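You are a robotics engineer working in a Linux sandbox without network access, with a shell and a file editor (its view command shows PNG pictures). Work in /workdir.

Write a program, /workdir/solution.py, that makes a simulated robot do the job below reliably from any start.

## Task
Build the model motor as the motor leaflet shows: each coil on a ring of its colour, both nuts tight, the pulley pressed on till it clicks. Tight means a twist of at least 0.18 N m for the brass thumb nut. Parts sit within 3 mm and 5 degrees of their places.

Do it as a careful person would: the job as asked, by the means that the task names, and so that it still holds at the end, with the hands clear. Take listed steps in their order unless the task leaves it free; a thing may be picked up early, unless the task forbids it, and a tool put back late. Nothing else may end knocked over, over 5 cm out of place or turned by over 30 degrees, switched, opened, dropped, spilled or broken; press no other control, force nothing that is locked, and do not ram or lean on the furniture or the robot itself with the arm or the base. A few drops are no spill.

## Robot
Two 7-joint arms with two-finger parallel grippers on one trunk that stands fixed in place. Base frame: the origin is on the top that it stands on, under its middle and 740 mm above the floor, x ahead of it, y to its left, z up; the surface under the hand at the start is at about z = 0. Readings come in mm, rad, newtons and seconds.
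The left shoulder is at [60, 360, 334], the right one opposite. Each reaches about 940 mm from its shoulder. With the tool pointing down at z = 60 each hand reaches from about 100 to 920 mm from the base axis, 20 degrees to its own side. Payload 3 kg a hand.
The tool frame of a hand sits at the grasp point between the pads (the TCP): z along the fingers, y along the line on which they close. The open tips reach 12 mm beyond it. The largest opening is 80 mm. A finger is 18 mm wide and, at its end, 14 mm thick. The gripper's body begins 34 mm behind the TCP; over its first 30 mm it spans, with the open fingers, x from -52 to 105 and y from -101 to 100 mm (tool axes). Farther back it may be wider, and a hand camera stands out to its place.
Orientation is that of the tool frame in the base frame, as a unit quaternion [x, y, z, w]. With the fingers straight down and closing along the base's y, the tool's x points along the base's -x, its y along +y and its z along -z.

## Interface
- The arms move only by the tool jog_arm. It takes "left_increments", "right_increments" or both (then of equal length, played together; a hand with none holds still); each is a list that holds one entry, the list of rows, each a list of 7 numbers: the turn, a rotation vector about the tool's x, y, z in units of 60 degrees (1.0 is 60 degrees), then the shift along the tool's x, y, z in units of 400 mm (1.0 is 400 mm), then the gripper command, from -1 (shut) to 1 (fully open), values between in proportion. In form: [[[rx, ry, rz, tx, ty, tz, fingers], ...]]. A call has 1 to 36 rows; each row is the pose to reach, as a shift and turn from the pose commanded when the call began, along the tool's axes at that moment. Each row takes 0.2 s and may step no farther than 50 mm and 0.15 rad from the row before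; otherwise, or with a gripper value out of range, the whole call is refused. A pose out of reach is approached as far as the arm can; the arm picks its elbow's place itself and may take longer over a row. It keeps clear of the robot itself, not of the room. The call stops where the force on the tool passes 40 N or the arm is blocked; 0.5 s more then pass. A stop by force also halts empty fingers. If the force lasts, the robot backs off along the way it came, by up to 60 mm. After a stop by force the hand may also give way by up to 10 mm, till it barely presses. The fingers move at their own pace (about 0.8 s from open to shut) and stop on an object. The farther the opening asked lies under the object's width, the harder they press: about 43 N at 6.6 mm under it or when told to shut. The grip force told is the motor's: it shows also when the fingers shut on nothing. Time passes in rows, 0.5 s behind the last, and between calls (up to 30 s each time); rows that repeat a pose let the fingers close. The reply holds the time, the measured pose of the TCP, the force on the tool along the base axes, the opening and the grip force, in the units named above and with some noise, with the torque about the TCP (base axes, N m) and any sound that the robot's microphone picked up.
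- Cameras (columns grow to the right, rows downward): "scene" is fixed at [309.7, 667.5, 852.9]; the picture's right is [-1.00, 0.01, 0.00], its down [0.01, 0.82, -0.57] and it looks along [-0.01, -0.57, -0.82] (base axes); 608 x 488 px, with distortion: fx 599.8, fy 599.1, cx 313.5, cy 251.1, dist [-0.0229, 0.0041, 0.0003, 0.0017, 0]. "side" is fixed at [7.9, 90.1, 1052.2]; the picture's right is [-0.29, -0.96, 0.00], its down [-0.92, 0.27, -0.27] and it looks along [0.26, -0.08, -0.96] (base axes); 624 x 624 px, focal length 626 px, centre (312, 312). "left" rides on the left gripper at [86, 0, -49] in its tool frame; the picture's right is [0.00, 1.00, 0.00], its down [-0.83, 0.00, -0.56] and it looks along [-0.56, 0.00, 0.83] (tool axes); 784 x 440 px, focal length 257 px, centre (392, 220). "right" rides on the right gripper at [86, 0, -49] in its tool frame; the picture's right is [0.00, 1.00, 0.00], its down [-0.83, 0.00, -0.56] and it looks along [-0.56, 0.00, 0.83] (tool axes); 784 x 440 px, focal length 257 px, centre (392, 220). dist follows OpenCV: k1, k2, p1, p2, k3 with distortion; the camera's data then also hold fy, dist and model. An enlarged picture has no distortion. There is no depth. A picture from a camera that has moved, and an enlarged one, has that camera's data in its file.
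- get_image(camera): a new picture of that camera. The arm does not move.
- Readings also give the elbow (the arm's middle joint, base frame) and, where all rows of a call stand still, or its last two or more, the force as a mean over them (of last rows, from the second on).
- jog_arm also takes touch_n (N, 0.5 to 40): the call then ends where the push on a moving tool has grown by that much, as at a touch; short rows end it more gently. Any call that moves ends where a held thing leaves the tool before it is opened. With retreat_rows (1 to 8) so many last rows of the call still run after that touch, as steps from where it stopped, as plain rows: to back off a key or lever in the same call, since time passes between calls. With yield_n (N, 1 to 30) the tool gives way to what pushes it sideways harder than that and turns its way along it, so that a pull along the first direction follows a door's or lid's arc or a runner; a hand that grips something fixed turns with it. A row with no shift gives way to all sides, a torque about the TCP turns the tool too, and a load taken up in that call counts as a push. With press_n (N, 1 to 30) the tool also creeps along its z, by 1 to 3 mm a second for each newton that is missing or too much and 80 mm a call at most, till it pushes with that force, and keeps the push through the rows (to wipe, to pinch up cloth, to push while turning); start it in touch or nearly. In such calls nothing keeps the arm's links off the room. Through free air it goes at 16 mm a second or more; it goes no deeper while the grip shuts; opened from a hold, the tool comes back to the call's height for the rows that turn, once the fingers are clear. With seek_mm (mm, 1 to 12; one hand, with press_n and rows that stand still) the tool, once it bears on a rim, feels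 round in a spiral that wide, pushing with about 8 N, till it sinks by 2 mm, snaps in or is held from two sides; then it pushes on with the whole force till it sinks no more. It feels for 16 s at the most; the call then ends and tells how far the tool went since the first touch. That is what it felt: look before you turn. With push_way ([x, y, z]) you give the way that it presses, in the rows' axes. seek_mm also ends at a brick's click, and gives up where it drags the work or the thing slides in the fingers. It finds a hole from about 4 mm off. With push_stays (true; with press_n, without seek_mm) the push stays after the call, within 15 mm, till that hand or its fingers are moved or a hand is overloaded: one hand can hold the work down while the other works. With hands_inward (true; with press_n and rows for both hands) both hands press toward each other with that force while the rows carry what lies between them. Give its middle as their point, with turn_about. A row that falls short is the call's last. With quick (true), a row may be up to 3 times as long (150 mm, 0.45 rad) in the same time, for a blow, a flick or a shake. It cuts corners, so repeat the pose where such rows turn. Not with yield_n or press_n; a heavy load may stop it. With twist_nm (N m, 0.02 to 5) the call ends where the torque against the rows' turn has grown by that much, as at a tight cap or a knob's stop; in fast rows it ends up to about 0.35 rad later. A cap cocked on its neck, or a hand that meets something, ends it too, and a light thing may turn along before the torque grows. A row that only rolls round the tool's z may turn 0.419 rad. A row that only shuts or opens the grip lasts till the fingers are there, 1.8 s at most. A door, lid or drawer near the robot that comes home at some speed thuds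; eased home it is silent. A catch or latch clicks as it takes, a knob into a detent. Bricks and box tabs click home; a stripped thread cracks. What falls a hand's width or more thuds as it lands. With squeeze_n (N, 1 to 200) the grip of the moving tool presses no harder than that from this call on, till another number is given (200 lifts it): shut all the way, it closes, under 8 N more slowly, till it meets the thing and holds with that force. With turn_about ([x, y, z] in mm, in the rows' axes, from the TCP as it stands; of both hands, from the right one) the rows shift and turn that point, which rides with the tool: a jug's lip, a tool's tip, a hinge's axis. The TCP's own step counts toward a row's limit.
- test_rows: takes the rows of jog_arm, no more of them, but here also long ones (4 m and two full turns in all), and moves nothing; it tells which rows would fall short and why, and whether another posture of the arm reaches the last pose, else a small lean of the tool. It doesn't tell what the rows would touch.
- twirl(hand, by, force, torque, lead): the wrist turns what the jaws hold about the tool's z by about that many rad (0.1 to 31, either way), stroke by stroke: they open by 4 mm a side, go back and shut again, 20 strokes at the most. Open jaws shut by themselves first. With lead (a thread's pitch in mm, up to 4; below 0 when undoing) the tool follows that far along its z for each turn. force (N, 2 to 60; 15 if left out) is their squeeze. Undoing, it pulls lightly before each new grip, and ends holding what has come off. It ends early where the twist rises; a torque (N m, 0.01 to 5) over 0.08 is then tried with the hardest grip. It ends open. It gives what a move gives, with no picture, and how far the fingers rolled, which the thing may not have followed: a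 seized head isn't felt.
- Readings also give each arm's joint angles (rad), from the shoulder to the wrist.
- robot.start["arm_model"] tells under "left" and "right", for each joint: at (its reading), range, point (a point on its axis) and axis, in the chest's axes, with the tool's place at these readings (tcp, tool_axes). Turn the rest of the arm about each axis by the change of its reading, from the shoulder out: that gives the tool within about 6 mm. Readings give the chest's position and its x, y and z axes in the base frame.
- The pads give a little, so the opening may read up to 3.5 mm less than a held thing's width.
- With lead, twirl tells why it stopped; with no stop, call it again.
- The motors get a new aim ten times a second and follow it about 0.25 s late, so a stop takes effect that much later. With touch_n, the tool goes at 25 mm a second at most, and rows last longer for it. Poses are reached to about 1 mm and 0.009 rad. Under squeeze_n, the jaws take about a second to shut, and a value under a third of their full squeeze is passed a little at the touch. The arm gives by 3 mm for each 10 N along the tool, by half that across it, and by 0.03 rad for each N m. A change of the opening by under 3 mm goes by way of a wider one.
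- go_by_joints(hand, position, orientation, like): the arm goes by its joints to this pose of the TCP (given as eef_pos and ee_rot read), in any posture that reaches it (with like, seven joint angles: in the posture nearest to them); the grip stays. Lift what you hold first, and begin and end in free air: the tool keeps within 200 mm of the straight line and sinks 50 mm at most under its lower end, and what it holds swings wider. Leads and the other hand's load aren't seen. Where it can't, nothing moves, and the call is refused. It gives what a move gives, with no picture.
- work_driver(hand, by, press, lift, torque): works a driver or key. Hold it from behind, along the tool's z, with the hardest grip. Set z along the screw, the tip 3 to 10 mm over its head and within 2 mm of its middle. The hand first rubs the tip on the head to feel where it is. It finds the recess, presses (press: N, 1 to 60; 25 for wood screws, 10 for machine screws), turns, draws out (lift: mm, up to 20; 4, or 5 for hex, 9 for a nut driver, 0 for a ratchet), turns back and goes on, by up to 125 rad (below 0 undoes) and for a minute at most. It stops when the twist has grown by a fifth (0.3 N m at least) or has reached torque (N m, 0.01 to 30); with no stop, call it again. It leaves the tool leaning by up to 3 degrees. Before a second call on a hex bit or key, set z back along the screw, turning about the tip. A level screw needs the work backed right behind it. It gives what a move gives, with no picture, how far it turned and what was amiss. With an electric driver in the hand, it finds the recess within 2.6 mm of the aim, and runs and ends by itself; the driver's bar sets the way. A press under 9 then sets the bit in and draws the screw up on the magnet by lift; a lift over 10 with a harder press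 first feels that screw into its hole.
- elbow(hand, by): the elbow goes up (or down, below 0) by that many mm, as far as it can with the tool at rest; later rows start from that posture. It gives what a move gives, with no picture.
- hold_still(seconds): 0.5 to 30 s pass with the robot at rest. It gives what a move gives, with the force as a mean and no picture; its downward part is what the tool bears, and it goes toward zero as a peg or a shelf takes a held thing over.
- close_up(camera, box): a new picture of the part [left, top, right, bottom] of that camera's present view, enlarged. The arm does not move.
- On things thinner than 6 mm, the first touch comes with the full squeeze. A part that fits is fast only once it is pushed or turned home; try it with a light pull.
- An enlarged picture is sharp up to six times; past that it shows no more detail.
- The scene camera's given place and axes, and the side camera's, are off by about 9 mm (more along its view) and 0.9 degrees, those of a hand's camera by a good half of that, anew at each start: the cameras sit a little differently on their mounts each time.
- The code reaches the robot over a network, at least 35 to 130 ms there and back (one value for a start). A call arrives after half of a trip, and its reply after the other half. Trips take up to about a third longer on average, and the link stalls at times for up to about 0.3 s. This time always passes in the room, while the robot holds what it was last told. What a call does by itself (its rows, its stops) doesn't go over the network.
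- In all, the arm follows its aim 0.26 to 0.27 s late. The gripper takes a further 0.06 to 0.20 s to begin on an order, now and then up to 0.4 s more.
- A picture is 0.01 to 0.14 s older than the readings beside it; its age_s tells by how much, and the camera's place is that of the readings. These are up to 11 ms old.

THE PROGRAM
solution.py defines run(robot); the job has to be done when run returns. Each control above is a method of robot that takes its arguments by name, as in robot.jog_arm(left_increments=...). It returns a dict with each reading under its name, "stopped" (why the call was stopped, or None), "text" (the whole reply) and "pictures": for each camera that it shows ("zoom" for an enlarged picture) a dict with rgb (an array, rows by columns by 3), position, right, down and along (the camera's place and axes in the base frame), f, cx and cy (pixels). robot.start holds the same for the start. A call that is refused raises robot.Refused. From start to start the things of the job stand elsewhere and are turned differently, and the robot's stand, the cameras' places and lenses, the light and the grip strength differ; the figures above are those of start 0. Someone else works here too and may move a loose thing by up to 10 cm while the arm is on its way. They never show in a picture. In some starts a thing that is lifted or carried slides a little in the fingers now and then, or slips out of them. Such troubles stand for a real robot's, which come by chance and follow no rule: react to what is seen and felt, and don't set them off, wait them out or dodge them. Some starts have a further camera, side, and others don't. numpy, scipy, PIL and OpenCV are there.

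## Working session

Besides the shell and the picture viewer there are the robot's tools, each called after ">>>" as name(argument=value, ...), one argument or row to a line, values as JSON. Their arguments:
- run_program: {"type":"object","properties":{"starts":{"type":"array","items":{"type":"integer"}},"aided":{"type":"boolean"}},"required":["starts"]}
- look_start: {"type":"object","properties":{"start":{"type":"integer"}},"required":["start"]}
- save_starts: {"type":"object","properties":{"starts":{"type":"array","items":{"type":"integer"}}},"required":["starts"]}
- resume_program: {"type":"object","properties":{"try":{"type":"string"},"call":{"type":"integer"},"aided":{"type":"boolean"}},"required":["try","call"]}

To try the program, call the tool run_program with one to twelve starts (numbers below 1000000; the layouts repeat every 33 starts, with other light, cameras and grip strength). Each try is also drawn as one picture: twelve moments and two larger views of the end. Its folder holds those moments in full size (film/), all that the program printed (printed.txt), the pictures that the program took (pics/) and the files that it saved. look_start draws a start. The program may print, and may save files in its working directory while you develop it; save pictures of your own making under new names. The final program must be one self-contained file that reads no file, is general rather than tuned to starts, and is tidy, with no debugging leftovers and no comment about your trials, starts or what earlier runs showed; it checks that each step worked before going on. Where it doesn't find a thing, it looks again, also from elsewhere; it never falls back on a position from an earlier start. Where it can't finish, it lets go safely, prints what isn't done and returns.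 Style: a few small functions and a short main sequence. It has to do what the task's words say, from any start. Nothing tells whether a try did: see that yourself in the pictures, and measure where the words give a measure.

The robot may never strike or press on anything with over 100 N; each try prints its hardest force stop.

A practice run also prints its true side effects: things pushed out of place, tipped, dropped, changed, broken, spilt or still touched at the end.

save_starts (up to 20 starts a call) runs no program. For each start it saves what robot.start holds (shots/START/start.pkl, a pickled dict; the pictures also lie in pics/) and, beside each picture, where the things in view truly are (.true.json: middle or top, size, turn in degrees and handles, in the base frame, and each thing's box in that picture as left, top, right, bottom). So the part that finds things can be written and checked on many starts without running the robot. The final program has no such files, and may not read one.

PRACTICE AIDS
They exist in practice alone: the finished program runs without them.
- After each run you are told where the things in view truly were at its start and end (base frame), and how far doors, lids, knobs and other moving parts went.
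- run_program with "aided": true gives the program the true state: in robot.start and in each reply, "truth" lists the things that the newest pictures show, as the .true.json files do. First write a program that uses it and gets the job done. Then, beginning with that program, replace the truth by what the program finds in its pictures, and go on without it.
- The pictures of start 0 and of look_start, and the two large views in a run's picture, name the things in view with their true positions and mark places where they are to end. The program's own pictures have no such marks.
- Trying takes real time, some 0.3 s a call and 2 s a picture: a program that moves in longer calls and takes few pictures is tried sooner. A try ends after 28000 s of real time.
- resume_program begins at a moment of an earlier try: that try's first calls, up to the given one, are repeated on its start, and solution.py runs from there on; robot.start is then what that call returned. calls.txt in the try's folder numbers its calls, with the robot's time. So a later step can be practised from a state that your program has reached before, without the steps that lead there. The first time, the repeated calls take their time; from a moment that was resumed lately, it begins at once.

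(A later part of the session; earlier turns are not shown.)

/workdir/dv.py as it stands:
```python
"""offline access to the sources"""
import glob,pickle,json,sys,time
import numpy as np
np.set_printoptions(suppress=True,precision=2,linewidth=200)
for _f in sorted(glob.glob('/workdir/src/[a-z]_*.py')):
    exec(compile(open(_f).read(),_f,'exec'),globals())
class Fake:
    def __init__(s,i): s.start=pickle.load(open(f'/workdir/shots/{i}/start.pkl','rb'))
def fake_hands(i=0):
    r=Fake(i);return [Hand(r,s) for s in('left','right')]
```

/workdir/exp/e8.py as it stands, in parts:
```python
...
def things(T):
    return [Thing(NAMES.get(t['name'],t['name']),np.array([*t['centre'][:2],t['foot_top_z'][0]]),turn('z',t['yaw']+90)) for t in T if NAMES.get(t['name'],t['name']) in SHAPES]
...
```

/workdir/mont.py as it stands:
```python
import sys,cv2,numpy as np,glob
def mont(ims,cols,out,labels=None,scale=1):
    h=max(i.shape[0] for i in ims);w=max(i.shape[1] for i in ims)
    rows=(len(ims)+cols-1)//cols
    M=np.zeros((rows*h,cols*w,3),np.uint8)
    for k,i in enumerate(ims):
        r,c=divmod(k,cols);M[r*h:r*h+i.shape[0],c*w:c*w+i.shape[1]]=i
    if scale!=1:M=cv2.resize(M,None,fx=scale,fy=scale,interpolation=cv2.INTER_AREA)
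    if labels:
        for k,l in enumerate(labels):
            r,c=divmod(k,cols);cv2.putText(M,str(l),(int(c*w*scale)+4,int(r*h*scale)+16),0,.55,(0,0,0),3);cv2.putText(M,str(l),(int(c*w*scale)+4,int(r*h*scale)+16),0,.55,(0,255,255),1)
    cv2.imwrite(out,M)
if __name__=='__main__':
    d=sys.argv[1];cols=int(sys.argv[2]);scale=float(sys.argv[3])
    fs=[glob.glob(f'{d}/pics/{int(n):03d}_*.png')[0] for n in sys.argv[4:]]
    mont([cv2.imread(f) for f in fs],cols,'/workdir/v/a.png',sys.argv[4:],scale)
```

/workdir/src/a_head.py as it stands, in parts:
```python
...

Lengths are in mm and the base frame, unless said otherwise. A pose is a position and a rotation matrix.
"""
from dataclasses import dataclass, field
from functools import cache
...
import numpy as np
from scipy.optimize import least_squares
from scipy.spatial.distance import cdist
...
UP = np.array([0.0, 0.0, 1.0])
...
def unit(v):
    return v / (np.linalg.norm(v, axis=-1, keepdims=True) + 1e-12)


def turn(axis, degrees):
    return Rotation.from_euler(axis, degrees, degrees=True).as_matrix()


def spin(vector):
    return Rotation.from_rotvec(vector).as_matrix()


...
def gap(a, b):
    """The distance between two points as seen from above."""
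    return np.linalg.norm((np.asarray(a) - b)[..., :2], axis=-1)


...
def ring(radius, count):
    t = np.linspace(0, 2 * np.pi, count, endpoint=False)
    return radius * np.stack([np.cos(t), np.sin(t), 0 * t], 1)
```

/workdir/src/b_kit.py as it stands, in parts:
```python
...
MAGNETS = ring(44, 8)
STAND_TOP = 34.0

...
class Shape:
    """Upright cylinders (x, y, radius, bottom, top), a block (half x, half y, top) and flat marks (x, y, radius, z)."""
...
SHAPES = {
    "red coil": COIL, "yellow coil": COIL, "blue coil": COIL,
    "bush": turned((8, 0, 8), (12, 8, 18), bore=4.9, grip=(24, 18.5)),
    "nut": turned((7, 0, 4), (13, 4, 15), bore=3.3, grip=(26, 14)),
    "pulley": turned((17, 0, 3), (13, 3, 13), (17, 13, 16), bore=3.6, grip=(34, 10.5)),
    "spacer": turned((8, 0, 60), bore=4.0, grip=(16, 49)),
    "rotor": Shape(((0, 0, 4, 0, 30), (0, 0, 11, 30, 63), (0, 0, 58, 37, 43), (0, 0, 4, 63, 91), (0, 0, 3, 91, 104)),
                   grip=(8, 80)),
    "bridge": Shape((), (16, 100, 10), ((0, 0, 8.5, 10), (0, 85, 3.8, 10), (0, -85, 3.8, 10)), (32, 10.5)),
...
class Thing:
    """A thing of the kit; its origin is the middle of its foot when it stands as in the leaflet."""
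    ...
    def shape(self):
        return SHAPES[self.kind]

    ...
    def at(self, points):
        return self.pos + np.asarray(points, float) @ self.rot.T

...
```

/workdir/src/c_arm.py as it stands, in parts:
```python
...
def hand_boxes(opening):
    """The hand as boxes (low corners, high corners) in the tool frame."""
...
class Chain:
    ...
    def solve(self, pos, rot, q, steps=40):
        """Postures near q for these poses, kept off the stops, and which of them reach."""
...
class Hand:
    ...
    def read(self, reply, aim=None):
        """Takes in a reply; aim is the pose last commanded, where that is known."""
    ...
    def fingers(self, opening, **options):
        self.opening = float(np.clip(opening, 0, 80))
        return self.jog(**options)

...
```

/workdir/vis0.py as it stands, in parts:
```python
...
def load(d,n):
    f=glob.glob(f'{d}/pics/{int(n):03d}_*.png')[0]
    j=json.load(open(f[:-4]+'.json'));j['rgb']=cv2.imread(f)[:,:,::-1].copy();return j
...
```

View /workdir/v/a.png

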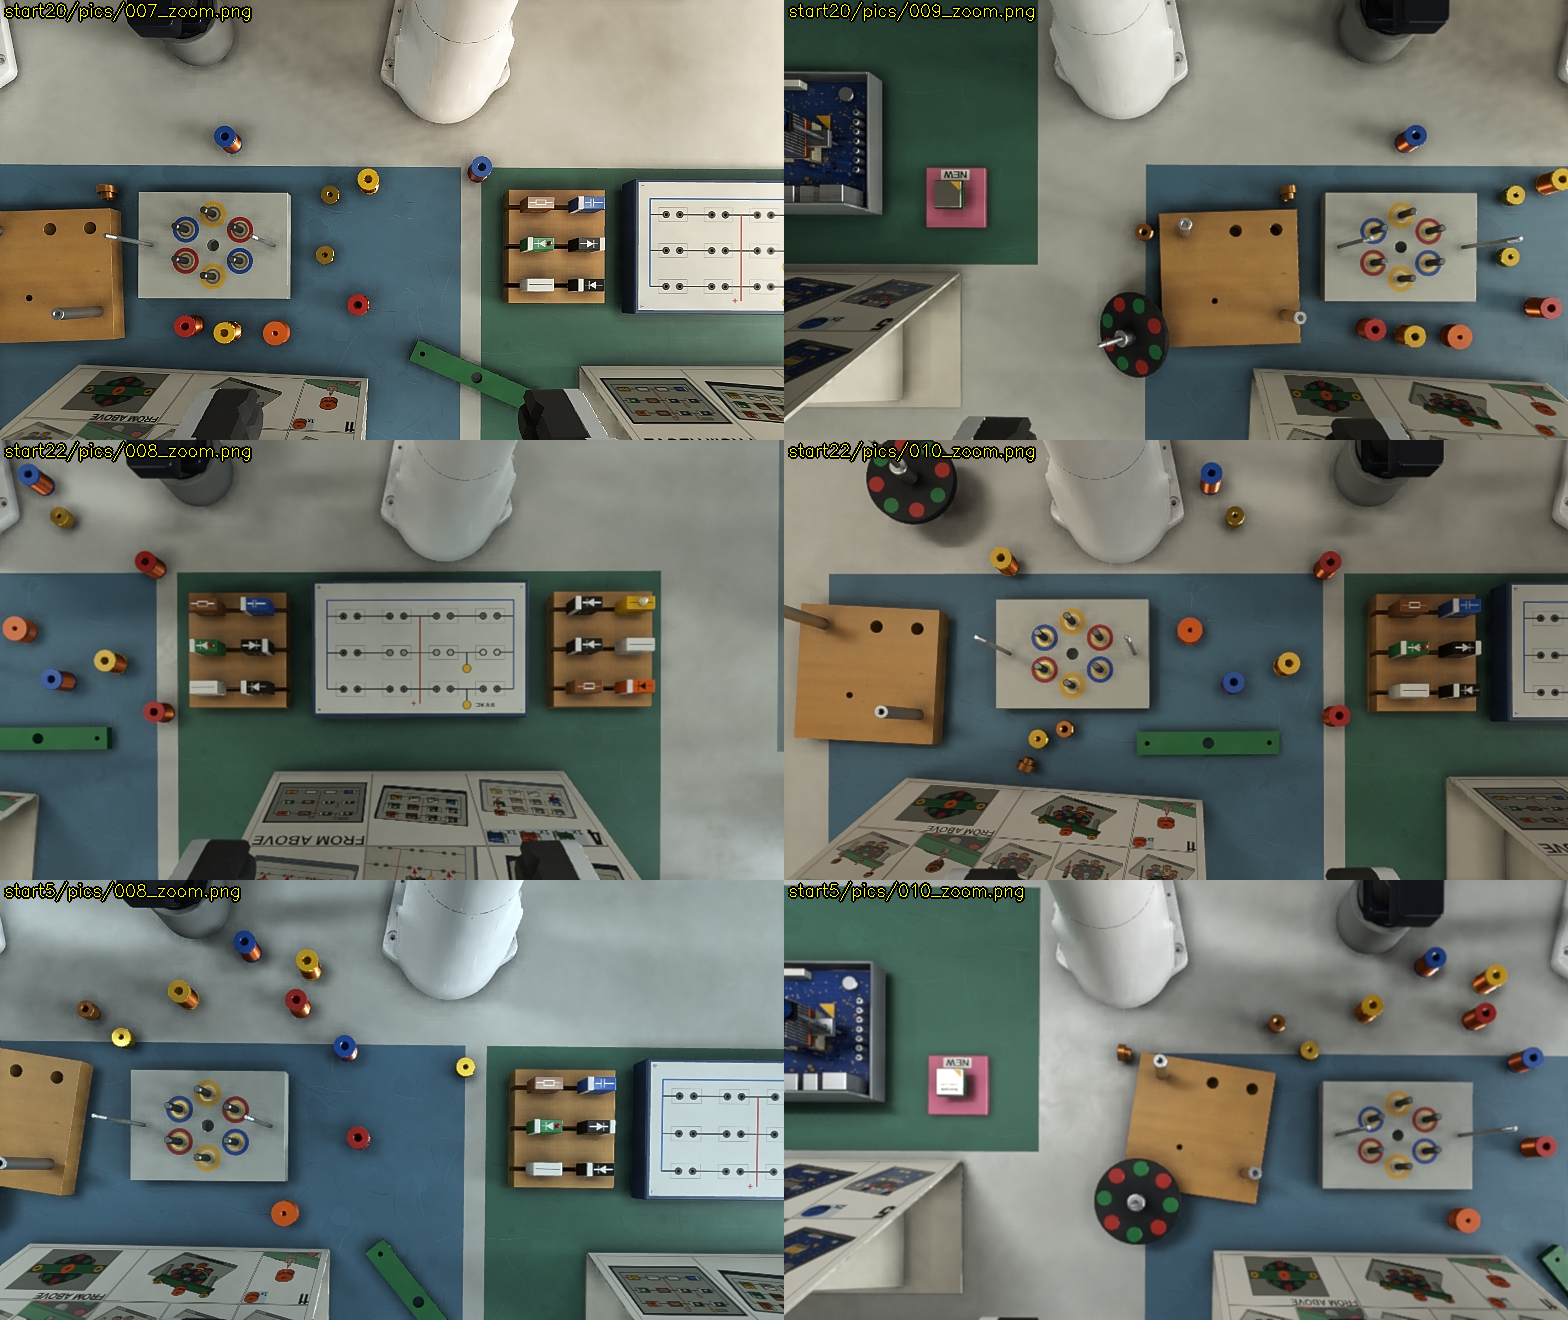

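```bash
cd /workdir
python3 - <<'E'
s=open('src/b_kit.py').read()
s=s.replace('STAND_TOP = 34.0','STAND_TOP = 20.0')
s=s.replace('''    "rotor": Shape(((0, 0, 4, 0, 30), (0, 0, 11, 30, 63), (0, 0, 58, 37, 43), (0, 0, 4, 63, 91), (0, 0, 3, 91, 104)),
                   grip=(8, 80)),''','''    "rotor": Shape(((0, 0, 4, 0, 16), (0, 0, 11, 16, 63), (0, 0, 58, 37, 43), (0, 0, 4, 63, 92), (0, 0, 3, 92, 104)),
                   grip=(8, 82)),''')
open('src/b_kit.py','w').write(s)
E
cat > src/e_see.py <<'E'
# ---------------------------------------------------------------- seeing: outlines against edges

class View:
    """A picture from a hand's camera."""

    def __init__(self, picture, hand):
        self.hand, self.rgb, self.f = hand, np.ascontiguousarray(picture["rgb"], np.uint8), picture["f"]
        self.centre = np.array([picture["cx"], picture["cy"]]) - 0.5
        self.place = np.array(picture["position"], float)
        self.given = Rotation.from_matrix(np.transpose([picture[k] for k in ("right", "down", "along")])).as_matrix()
        self.tool, self.fingers = (hand.pos, hand.rot), hand_boxes(hand.width)
        self.fields = {}
        self.remount()

    def remount(self):
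        self.eye, self.axes = self.place + self.given @ self.hand.mount[:3], self.given @ spin(self.hand.mount[3:])

    def project(self, points):
        local = (points - self.eye) @ self.axes
        return self.centre + self.f * local[..., :2] / np.maximum(local[..., 2:], 1)

    def rays(self, pixels):
        flat = (pixels - self.centre) / self.f
        return np.concatenate([flat, np.ones_like(flat[..., :1])], -1) @ self.axes.T

    def inside(self, pixels):
        return ((pixels > 3) & (pixels < np.array(self.rgb.shape[1::-1]) - 4)).all(-1)

    def shows(self, points):
        """Which points are in the picture and not behind the fingers."""
        pos, rot = self.tool
        return self.inside(self.project(points)) & ~behind_boxes((points - pos) @ rot, (self.eye - pos) @ rot,
                                                                 *self.fingers)

    def pixel(self, point):
        """The size of a pixel at a point."""
        return max((point - self.eye) @ self.axes[:, 2], 1) / self.f

    def shrink(self, point, size):
        """The factor by which to shrink the picture for pixels of about that size at a point."""
        return 2 ** (max(0, round(2 * np.log2(size / self.pixel(point)))) / 2)

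    def edges(self, shrink):
        """Each pixel's contrast, and the contrast times the cosine and the sine of twice its direction."""
        if shrink not in self.fields:
            image = cv2.resize(self.rgb, None, fx=1 / shrink, fy=1 / shrink, interpolation=cv2.INTER_AREA)
            image = cv2.GaussianBlur(image.astype(np.float32), (0, 0), 0.6)
            level = 16 * (image.max(2, keepdims=True) + 40)
            x, y = (cv2.Scharr(image, -1, *way) / level for way in ((1, 0), (0, 1)))
            xx, yy, xy = (x * x).sum(2), (y * y).sum(2), (x * y).sum(2)
            strength = np.sqrt(xx + yy) + 1e-6
            self.fields[shrink] = np.dstack([strength, (xx - yy) / strength, 2 * xy / strength])
        return self.fields[shrink]

    def across(self, pixels, normals, shrink):
        """The contrast at pixels, and how much of it runs along the normals (from -1 to 1)."""
        field = sample(self.edges(shrink), (pixels + 0.5) / shrink - 0.5)
        x, y = normals[..., 0], normals[..., 1]
        return field[..., 0], (field[..., 1] * (x * x - y * y) + field[..., 2] * 2 * x * y) / (field[..., 0] + 1e-9)


def sample(image, pixels):
    return cv2.remap(image, pixels.astype(np.float32), None, cv2.INTER_LINEAR)


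def behind_boxes(points, eye, low, high):
    a, b = ((bound - points[:, None]) / (eye - points + 1e-9)[:, None] for bound in (low, high))
    return (np.maximum(np.minimum(a, b).max(2), 0) < np.minimum(np.maximum(a, b).min(2), 1)).any(1)


def behind(points, eye, thing):
    """Which points a thing hides from an eye."""
    points, eye = (points - thing.pos) @ thing.rot, (eye - thing.pos) @ thing.rot
    hidden = np.zeros(len(points), bool)
    if thing.shape.rods:
        rods, way = np.array(thing.shape.rods, float), (eye - points + 1e-9)[:, None]
        off, flat = points[:, None, :2] - rods[:, :2], (way[..., :2] ** 2).sum(2)
        middle = -(off * way[..., :2]).sum(2) / flat
        half = np.sqrt(np.maximum(middle ** 2 - ((off ** 2).sum(2) - (rods[:, 2] - 0.1) ** 2) / flat, 0))
        a, b = ((z - points[:, 2:]) / way[..., 2] for z in (rods[:, 3] + 0.1, rods[:, 4] - 0.1))
        enter, leave = np.maximum(middle - half, np.minimum(a, b)), np.minimum(middle + half, np.maximum(a, b))
        hidden |= (np.maximum(enter, 0) < np.minimum(leave, 1)).any(1)
    if thing.shape.block:
        x, y, top = thing.shape.block
        hidden |= behind_boxes(points, eye, np.array([[-x, -y, 0]]) + 0.1, np.array([[x, y, top]]) - 0.1)
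    return hidden


def line(a, b):
    """Points along a line, each with the stretch of line that it stands for."""
    a, b = np.array(a, float), np.array(b, float)
    count = int(np.linalg.norm(b - a) ** 0.6) + 1
    return np.c_[a + (np.arange(count)[:, None] + 0.5) / count * (b - a), np.tile((b - a) / count, (count, 1))]


@cache
def rims(shape):
    """A shape's sharp edges and marks, in the form that line gives."""
    parts = []
    for x, y, radius, z in [(*rod[:3], z) for rod in shape.rods for z in rod[3:]] + list(shape.marks):
        points = ring(radius, int(7 * radius ** 0.5))
        parts.append(np.c_[points + [x, y, z], np.cross(UP, points) * 2 * np.pi / len(points)])
    if shape.block:
        a, b, top = shape.block
        corners = [(a, b), (-a, b), (-a, -b), (a, -b), (a, b)]
        parts += [line((*p, z), (*q, z)) for p, q in zip(corners, corners[1:]) for z in (0, top)]
    return np.vstack(parts)


def outline(thing, view, screens=()):
    """The edges that a thing should show in a view: their points, their normals in the picture, their lengths there."""
    eye, parts = (view.eye - thing.pos) @ thing.rot, [rims(thing.shape)]
    for x, y, radius, bottom, top in thing.shape.rods:
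        bearing, reach = np.arctan2(eye[1] - y, eye[0] - x), gap(eye, np.array([x, y, 0]))
        for side in (-1, 1) if reach > radius and top - bottom > 4 else ():
            t = bearing + side * np.arccos(radius / reach)
            foot = x + radius * np.cos(t), y + radius * np.sin(t)
            parts.append(line((*foot, bottom), (*foot, top)))
    edges = np.vstack(parts)
    points, stretches = thing.at(edges[:, :3]), edges[:, 3:] @ thing.rot.T
    seen = view.shows(points)
    for screen in (thing, *screens):
        seen &= ~behind(points, view.eye, screen)
    along = view.project(points[seen] + stretches[seen] / 2) - view.project(points[seen] - stretches[seen] / 2)
    return points[seen], unit(along)[:, ::-1] * [1, -1], np.linalg.norm(along, axis=1)


def agreement(thing, view, shifts, size, screens=()):
    """For each shift of a thing, how well a view's edges follow its outline; and the outline's length in mm."""
    points, normals, lengths = outline(thing, view, screens)
    if len(points) < 8:
        return np.zeros(len(shifts)), 0.0
    contrast, along = view.across(view.project(points + shifts[:, None]), normals, view.shrink(thing.middle, size))
    return (along * contrast / (contrast + FAINT)) @ lengths / lengths.sum(), lengths.sum() * view.pixel(thing.middle)


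def misfits(thing, view, size, screens=()):
    """For the outline's points: how far off the nearest edge is (pixels), its weight, and the pull per mm of a shift."""
    points, normals, lengths = outline(thing, view, screens)
    if len(points) < 8:
        return np.zeros((0, 3)), np.zeros(0), np.zeros(0), np.zeros((0, 3))
    shrink, pixels, steps = view.shrink(thing.middle, size), view.project(points), np.arange(-3, 3.1, 0.5)
    contrast, along = view.across(pixels[:, None] + steps[:, None] * shrink * normals[:, None], normals[:, None], shrink)
    profile = gaussian_filter1d(contrast * np.maximum(along, 0), 1.0, axis=1, mode="nearest")
    before, here, after = profile[:, :-2], profile[:, 1:-1], profile[:, 2:]
    merit = (here > before) * (here >= after) * here / (here + FAINT) * np.exp(-steps[1:-1] ** 2 / 8)
    best = np.arange(len(points)), merit.argmax(1)
    offsets = steps[1:-1][best[1]] + 0.25 * (before - after)[best] / ((before - 2 * here + after)[best] - 1e-9)
    slope = np.c_[normals, -((pixels - view.centre) / view.f * normals).sum(1)] @ view.axes.T
    pull = slope * view.f / shrink / ((points - view.eye) @ view.axes[:, 2:])
    return points, np.clip(offsets, -3, 3), merit[best] * np.minimum(lengths / shrink / 3, 1), pull


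def robust_step(jacobian, offsets, weights, give, gone):
    """The change that best removes offsets, where each unknown may give so much and has gone so far already."""
    change, stiffness = np.zeros(len(give)), 1 / (np.asarray(give, float) + 1e-6) ** 2
    for spread in (1.5, 0.8, 0.5, 0.4):
        weighted = jacobian.T * weights / (1 + ((offsets - jacobian @ change) / spread) ** 2)
        change = np.linalg.solve(weighted @ jacobian + np.diag(stiffness), weighted @ offsets - stiffness * gone)
    return change


def fit(thing, views, give, sizes, axes=np.eye(3), screens=()):
    """A thing moved onto the views' edges; give is how far it may shift along and turn about the axes (mm, rad)."""
    thing, gone = replace(thing), np.zeros(6)
    for size in sizes:
        points, offsets, weights, pull = map(np.concatenate, zip(*[misfits(thing, v, size, screens) for v in views]))
        middle = thing.middle
        jacobian = np.c_[pull @ axes, np.cross(points - middle, pull) @ axes]
        change = robust_step(jacobian, offsets, weights, give, gone)
        gone, twist = gone + change, spin(axes @ change[3:])
        thing.pos, thing.rot = middle + axes @ change[:3] + twist @ (thing.pos - middle), twist @ thing.rot
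    scores, lengths = np.transpose([np.hstack(agreement(thing, v, np.zeros((1, 3)), sizes[-1], screens)) for v in views])
    thing.score = scores @ lengths / (lengths.sum() + 10)
    return thing


FAINT = 0.05  # the contrast of an edge that counts half

E
sed -i 's/^from dataclasses import dataclass, field/from dataclasses import dataclass, field, replace/; s/^from scipy.optimize import least_squares/from scipy.ndimage import gaussian_filter1d/' src/a_head.py
cat >> dv.py <<'E'
import cv2,os
from mont import mont
class H0:
    def __init__(s,mount=None): s.mount=np.zeros(6) if mount is None else np.array(mount,float);s.width=80.
_CAM=np.array([[0,1,0],[-0.8290,0,-0.5592],[-0.5592,0,0.8290]]).T
def pic(f):
    j=json.load(open(f[:-4]+'.json'));j['rgb']=cv2.imread(f)[:,:,::-1].copy();return j
def view(f,hand=None,width=80.,n=None):
    if n is not None: f=glob.glob(f'/workdir/runs/{f}/pics/{n:03d}_*.png')[0]
    j=pic(f);h=hand or H0();A=Rotation.from_matrix(np.transpose([j[k] for k in('right','down','along')])).as_matrix()
    h.rot=A@_CAM.T;h.pos=np.array(j['position'])-h.rot@[86,0,-49];h.width=width
    v=View(j,h);v.name=f;return v
def draw(v,things,scale=1,screens=(),im=None,col=(0,255,0),label=True):
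    if im is None: im=cv2.resize(v.rgb[:,:,::-1],None,fx=scale,fy=scale,interpolation=cv2.INTER_CUBIC)
    for t in things:
        p,n,l=outline(t,v,screens)
        for uv in (v.project(p)+.5)*scale-.5: cv2.circle(im,tuple(np.round(uv*8).astype(int).tolist()),6,col,-1,cv2.LINE_AA,3)
        if label and len(p): cv2.putText(im,f'{t.kind} {t.score:.2f}',tuple((v.project(p).max(0)*scale).astype(int).tolist()),0,.4,(0,255,255),1)
    return im
def crop(v,t,half,out=240,screens=(),dots=True):
    c=v.project(t.middle);r=half/v.pixel(t.middle);k=out/(2*r)
    M=np.array([[k,0,out/2-k*c[0]],[0,k,out/2-k*c[1]]]);im=cv2.warpAffine(v.rgb[:,:,::-1].copy(),M,(out,out),flags=cv2.INTER_CUBIC)
    if dots:
        for uv in v.project(outline(t,v,screens)[0]): cv2.circle(im,tuple(np.round((M@[*uv,1])*8).astype(int).tolist()),7,(0,255,0),-1,cv2.LINE_AA,3)
    return im
NAMES={'bronze bush':'bush','brass thumb nut':'nut','belt pulley':'pulley','spacer tube':'spacer','magnet rotor':'rotor','bearing bridge':'bridge'}
def true_things(i):
    from truth import things
    out=[]
    for t in things(i%33):
        k=NAMES.get(t['name'],t['name'])
        if k in SHAPES:
            x=Thing(k,np.array([*t['centre'][:2],t['foot_top_z'][0]],float),turn('z',t['yaw']+90));x.t=t;out.append(x)
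    return out
E
cat > exp/v1.py <<'E'
import sys;sys.path.insert(0,'/workdir')
from dv import *
# calibrate right camera on run 006, then fit the close-ups of the parts
def calib(h,views,plate,sizes=(3,2,1.4,1,.6,.4,.3,.3)):
    gone=np.zeros(12)
    for size in sizes:
        J,O,W=[],[],[]
        for v in views:
            p,o,w,g=misfits(plate,v,size)
            J.append(np.c_[g,np.cross(p-plate.pos,g),-g@v.axes,-np.cross(p-v.eye,g)@v.axes]);O.append(o);W.append(w)
        J,O,W=map(np.concatenate,(J,O,W))
        c=robust_step(J,O,W,[50,50,2,0,0,.2,8,8,8,.02,.02,.02],gone);gone+=c
        plate.pos=plate.pos+c[:3];plate.rot=spin(c[3:6])@plate.rot;h.mount=h.mount+c[6:]
        for v in views:v.remount()
        print(size,h.mount[:3],h.mount[3:]*1000,plate.pos,np.degrees(np.arctan2(plate.rot[1,0],plate.rot[0,0])).round(2),np.sqrt((W*O**2).sum()/W.sum()).round(2))
if __name__=='__main__':
    print([os.path.basename(f) for f in sorted(glob.glob('runs/006_start0/pics/*.png'))])
    h=H0();vs=[view(f,h) for f in sorted(glob.glob('runs/006_start0/pics/*.png')) if 5<int(os.path.basename(f)[:3])<24]
    plate=Thing('plate',np.array([315.,30,0]));t=time.time();calib(h,vs,plate);print(time.time()-t)
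    mont([draw(v,[plate]) for v in vs[:6]],2,'v/a.png')
E
python3 exp/v1.py
```

```text
['000_left.png', '000_right.png', '000_scene.png', '000_side.png', '006_zoom.png', '008_zoom.png', '011_zoom.png', '013_zoom.png', '015_zoom.png', '018_zoom.png', '020_zoom.png', '023_zoom.png', '026_zoom.png', '029_zoom.png', '031_zoom.png', '034_zoom.png', '037_zoom.png', '039_zoom.png', '046_zoom.png', '049_zoom.png', '052_zoom.png', '054_zoom.png', '057_zoom.png', '060_zoom.png', '061_zoom.png', '063_zoom.png', '064_zoom.png', '067_zoom.png', '069_left.png', '070_zoom.png']
3 [0. 0. 0.] [0. 0. 0.] [315.  30.   0.] 0.0 nan
2 [0. 0. 0.] [0. 0. 0.] [315.  30.   0.] 0.0 nan
1.4 [0. 0. 0.] [0. 0. 0.] [315.  30.   0.] 0.0 nan
1 [0. 0. 0.] [0. 0. 0.] [315.  30.   0.] 0.0 nan
0.6 [0. 0. 0.] [0. 0. 0.] [315.  30.   0.] 0.0 nan
0.4 [0. 0. 0.] [0. 0. 0.] [315.  30.   0.] 0.0 nan
0.3 [0. 0. 0.] [0. 0. 0.] [315.  30.   0.] 0.0 nan
0.3 [0. 0. 0.] [0. 0. 0.] [315.  30.   0.] 0.0 nan
0.1433708667755127/workdir/exp/v1.py:15: RuntimeWarning: invalid value encountered in scalar divide
  print(size,h.mount[:3],h.mount[3:]*1000,plate.pos,np.degrees(np.arctan2(plate.rot[1,0],plate.rot[0,0])).round(2),np.sqrt((W*O**2).sum()/W.sum()).round(2))
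```

View /workdir/v/a.png

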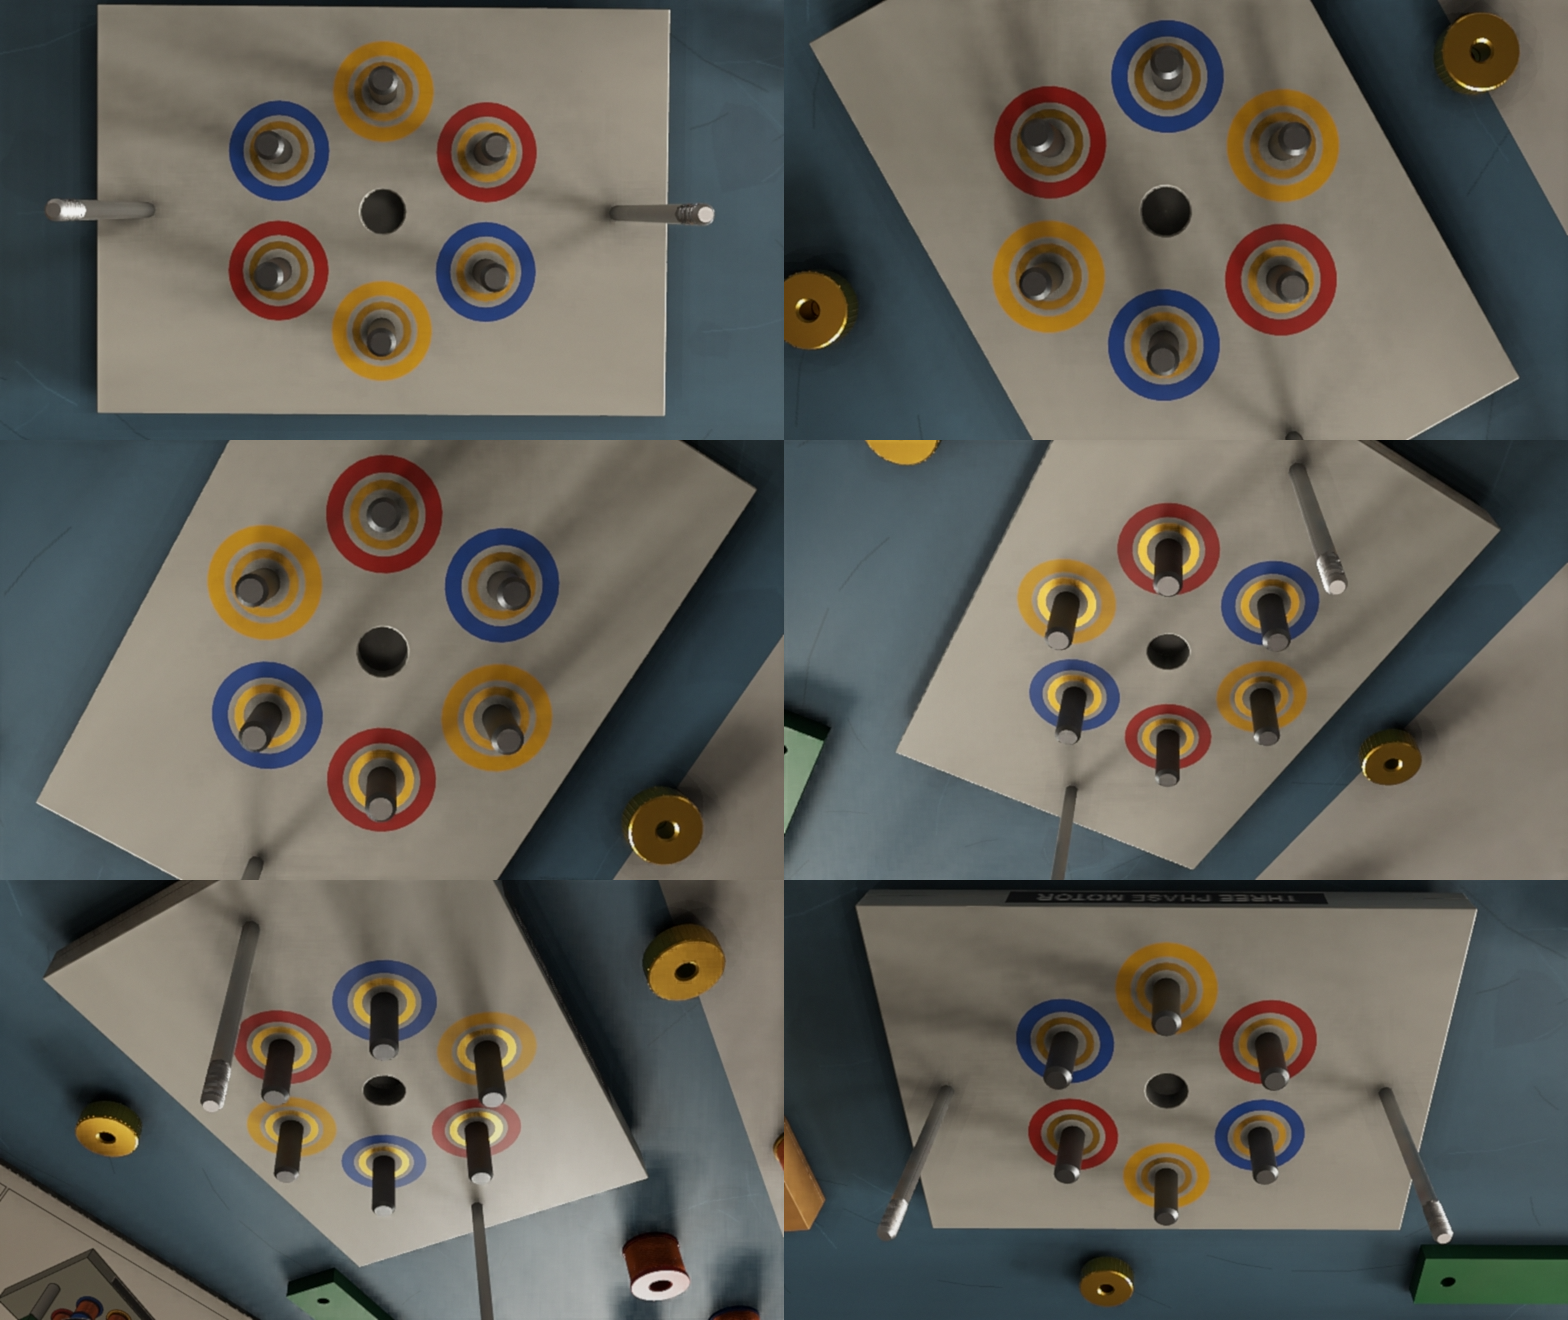

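```bash
cd /workdir && ls && wc -l src/*.py && cat mk.sh && cat dv.py
```

```text
__pycache__
dv.py
exp
mk.sh
mont.py
pics
runs
shots
solution.py
src
start0
truth.py
v
vis0.py
   55 src/a_head.py
   88 src/b_kit.py
  145 src/c_arm.py
  113 src/d_plan.py
   32 src/dev.py
  179 src/e_see.py
  612 total
#!/bin/bash
# mk.sh exp.py : dev build
cd /workdir; cat src/[a-c]_*.py src/d_*.py src/dev.py "$@" > solution.py; python3 -m py_compile solution.py && echo built
"""offline access to the sources"""
import glob,pickle,json,sys,time
import numpy as np
np.set_printoptions(suppress=True,precision=2,linewidth=200)
for _f in sorted(glob.glob('/workdir/src/[a-z]_*.py')):
    exec(compile(open(_f).read(),_f,'exec'),globals())
class Fake:
    def __init__(s,i): s.start=pickle.load(open(f'/workdir/shots/{i}/start.pkl','rb'))
def fake_hands(i=0):
    r=Fake(i);return [Hand(r,s) for s in('left','right')]
import cv2,os
from mont import mont
class H0:
    def __init__(s,mount=None): s.mount=np.zeros(6) if mount is None else np.array(mount,float);s.width=80.
_CAM=np.array([[0,1,0],[-0.8290,0,-0.5592],[-0.5592,0,0.8290]]).T
def pic(f):
    j=json.load(open(f[:-4]+'.json'));j['rgb']=cv2.imread(f)[:,:,::-1].copy();return j
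def view(f,hand=None,width=80.,n=None):
    if n is not None: f=glob.glob(f'/workdir/runs/{f}/pics/{n:03d}_*.png')[0]
    j=pic(f);h=hand or H0();A=Rotation.from_matrix(np.transpose([j[k] for k in('right','down','along')])).as_matrix()
    h.rot=A@_CAM.T;h.pos=np.array(j['position'])-h.rot@[86,0,-49];h.width=width
    v=View(j,h);v.name=f;return v
def draw(v,things,scale=1,screens=(),im=None,col=(0,255,0),label=True):
    if im is None: im=cv2.resize(v.rgb[:,:,::-1],None,fx=scale,fy=scale,interpolation=cv2.INTER_CUBIC)
    for t in things:
        p,n,l=outline(t,v,screens)
        for uv in (v.project(p)+.5)*scale-.5: cv2.circle(im,tuple(np.round(uv*8).astype(int).tolist()),6,col,-1,cv2.LINE_AA,3)
        if label and len(p): cv2.putText(im,f'{t.kind} {t.score:.2f}',tuple((v.project(p).max(0)*scale).astype(int).tolist()),0,.4,(0,255,255),1)
    return im
def crop(v,t,half,out=240,screens=(),dots=True):
    c=v.project(t.middle);r=half/v.pixel(t.middle);k=out/(2*r)
    M=np.array([[k,0,out/2-k*c[0]],[0,k,out/2-k*c[1]]]);im=cv2.warpAffine(v.rgb[:,:,::-1].copy(),M,(out,out),flags=cv2.INTER_CUBIC)
    if dots:
        for uv in v.project(outline(t,v,screens)[0]): cv2.circle(im,tuple(np.round((M@[*uv,1])*8).astype(int).tolist()),7,(0,255,0),-1,cv2.LINE_AA,3)
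    return im
NAMES={'bronze bush':'bush','brass thumb nut':'nut','belt pulley':'pulley','spacer tube':'spacer','magnet rotor':'rotor','bearing bridge':'bridge'}
def true_things(i):
    from truth import things
    out=[]
    for t in things(i%33):
        k=NAMES.get(t['name'],t['name'])
        if k in SHAPES:
            x=Thing(k,np.array([*t['centre'][:2],t['foot_top_z'][0]],float),turn('z',t['yaw']+90));x.t=t;out.append(x)
    return out
```

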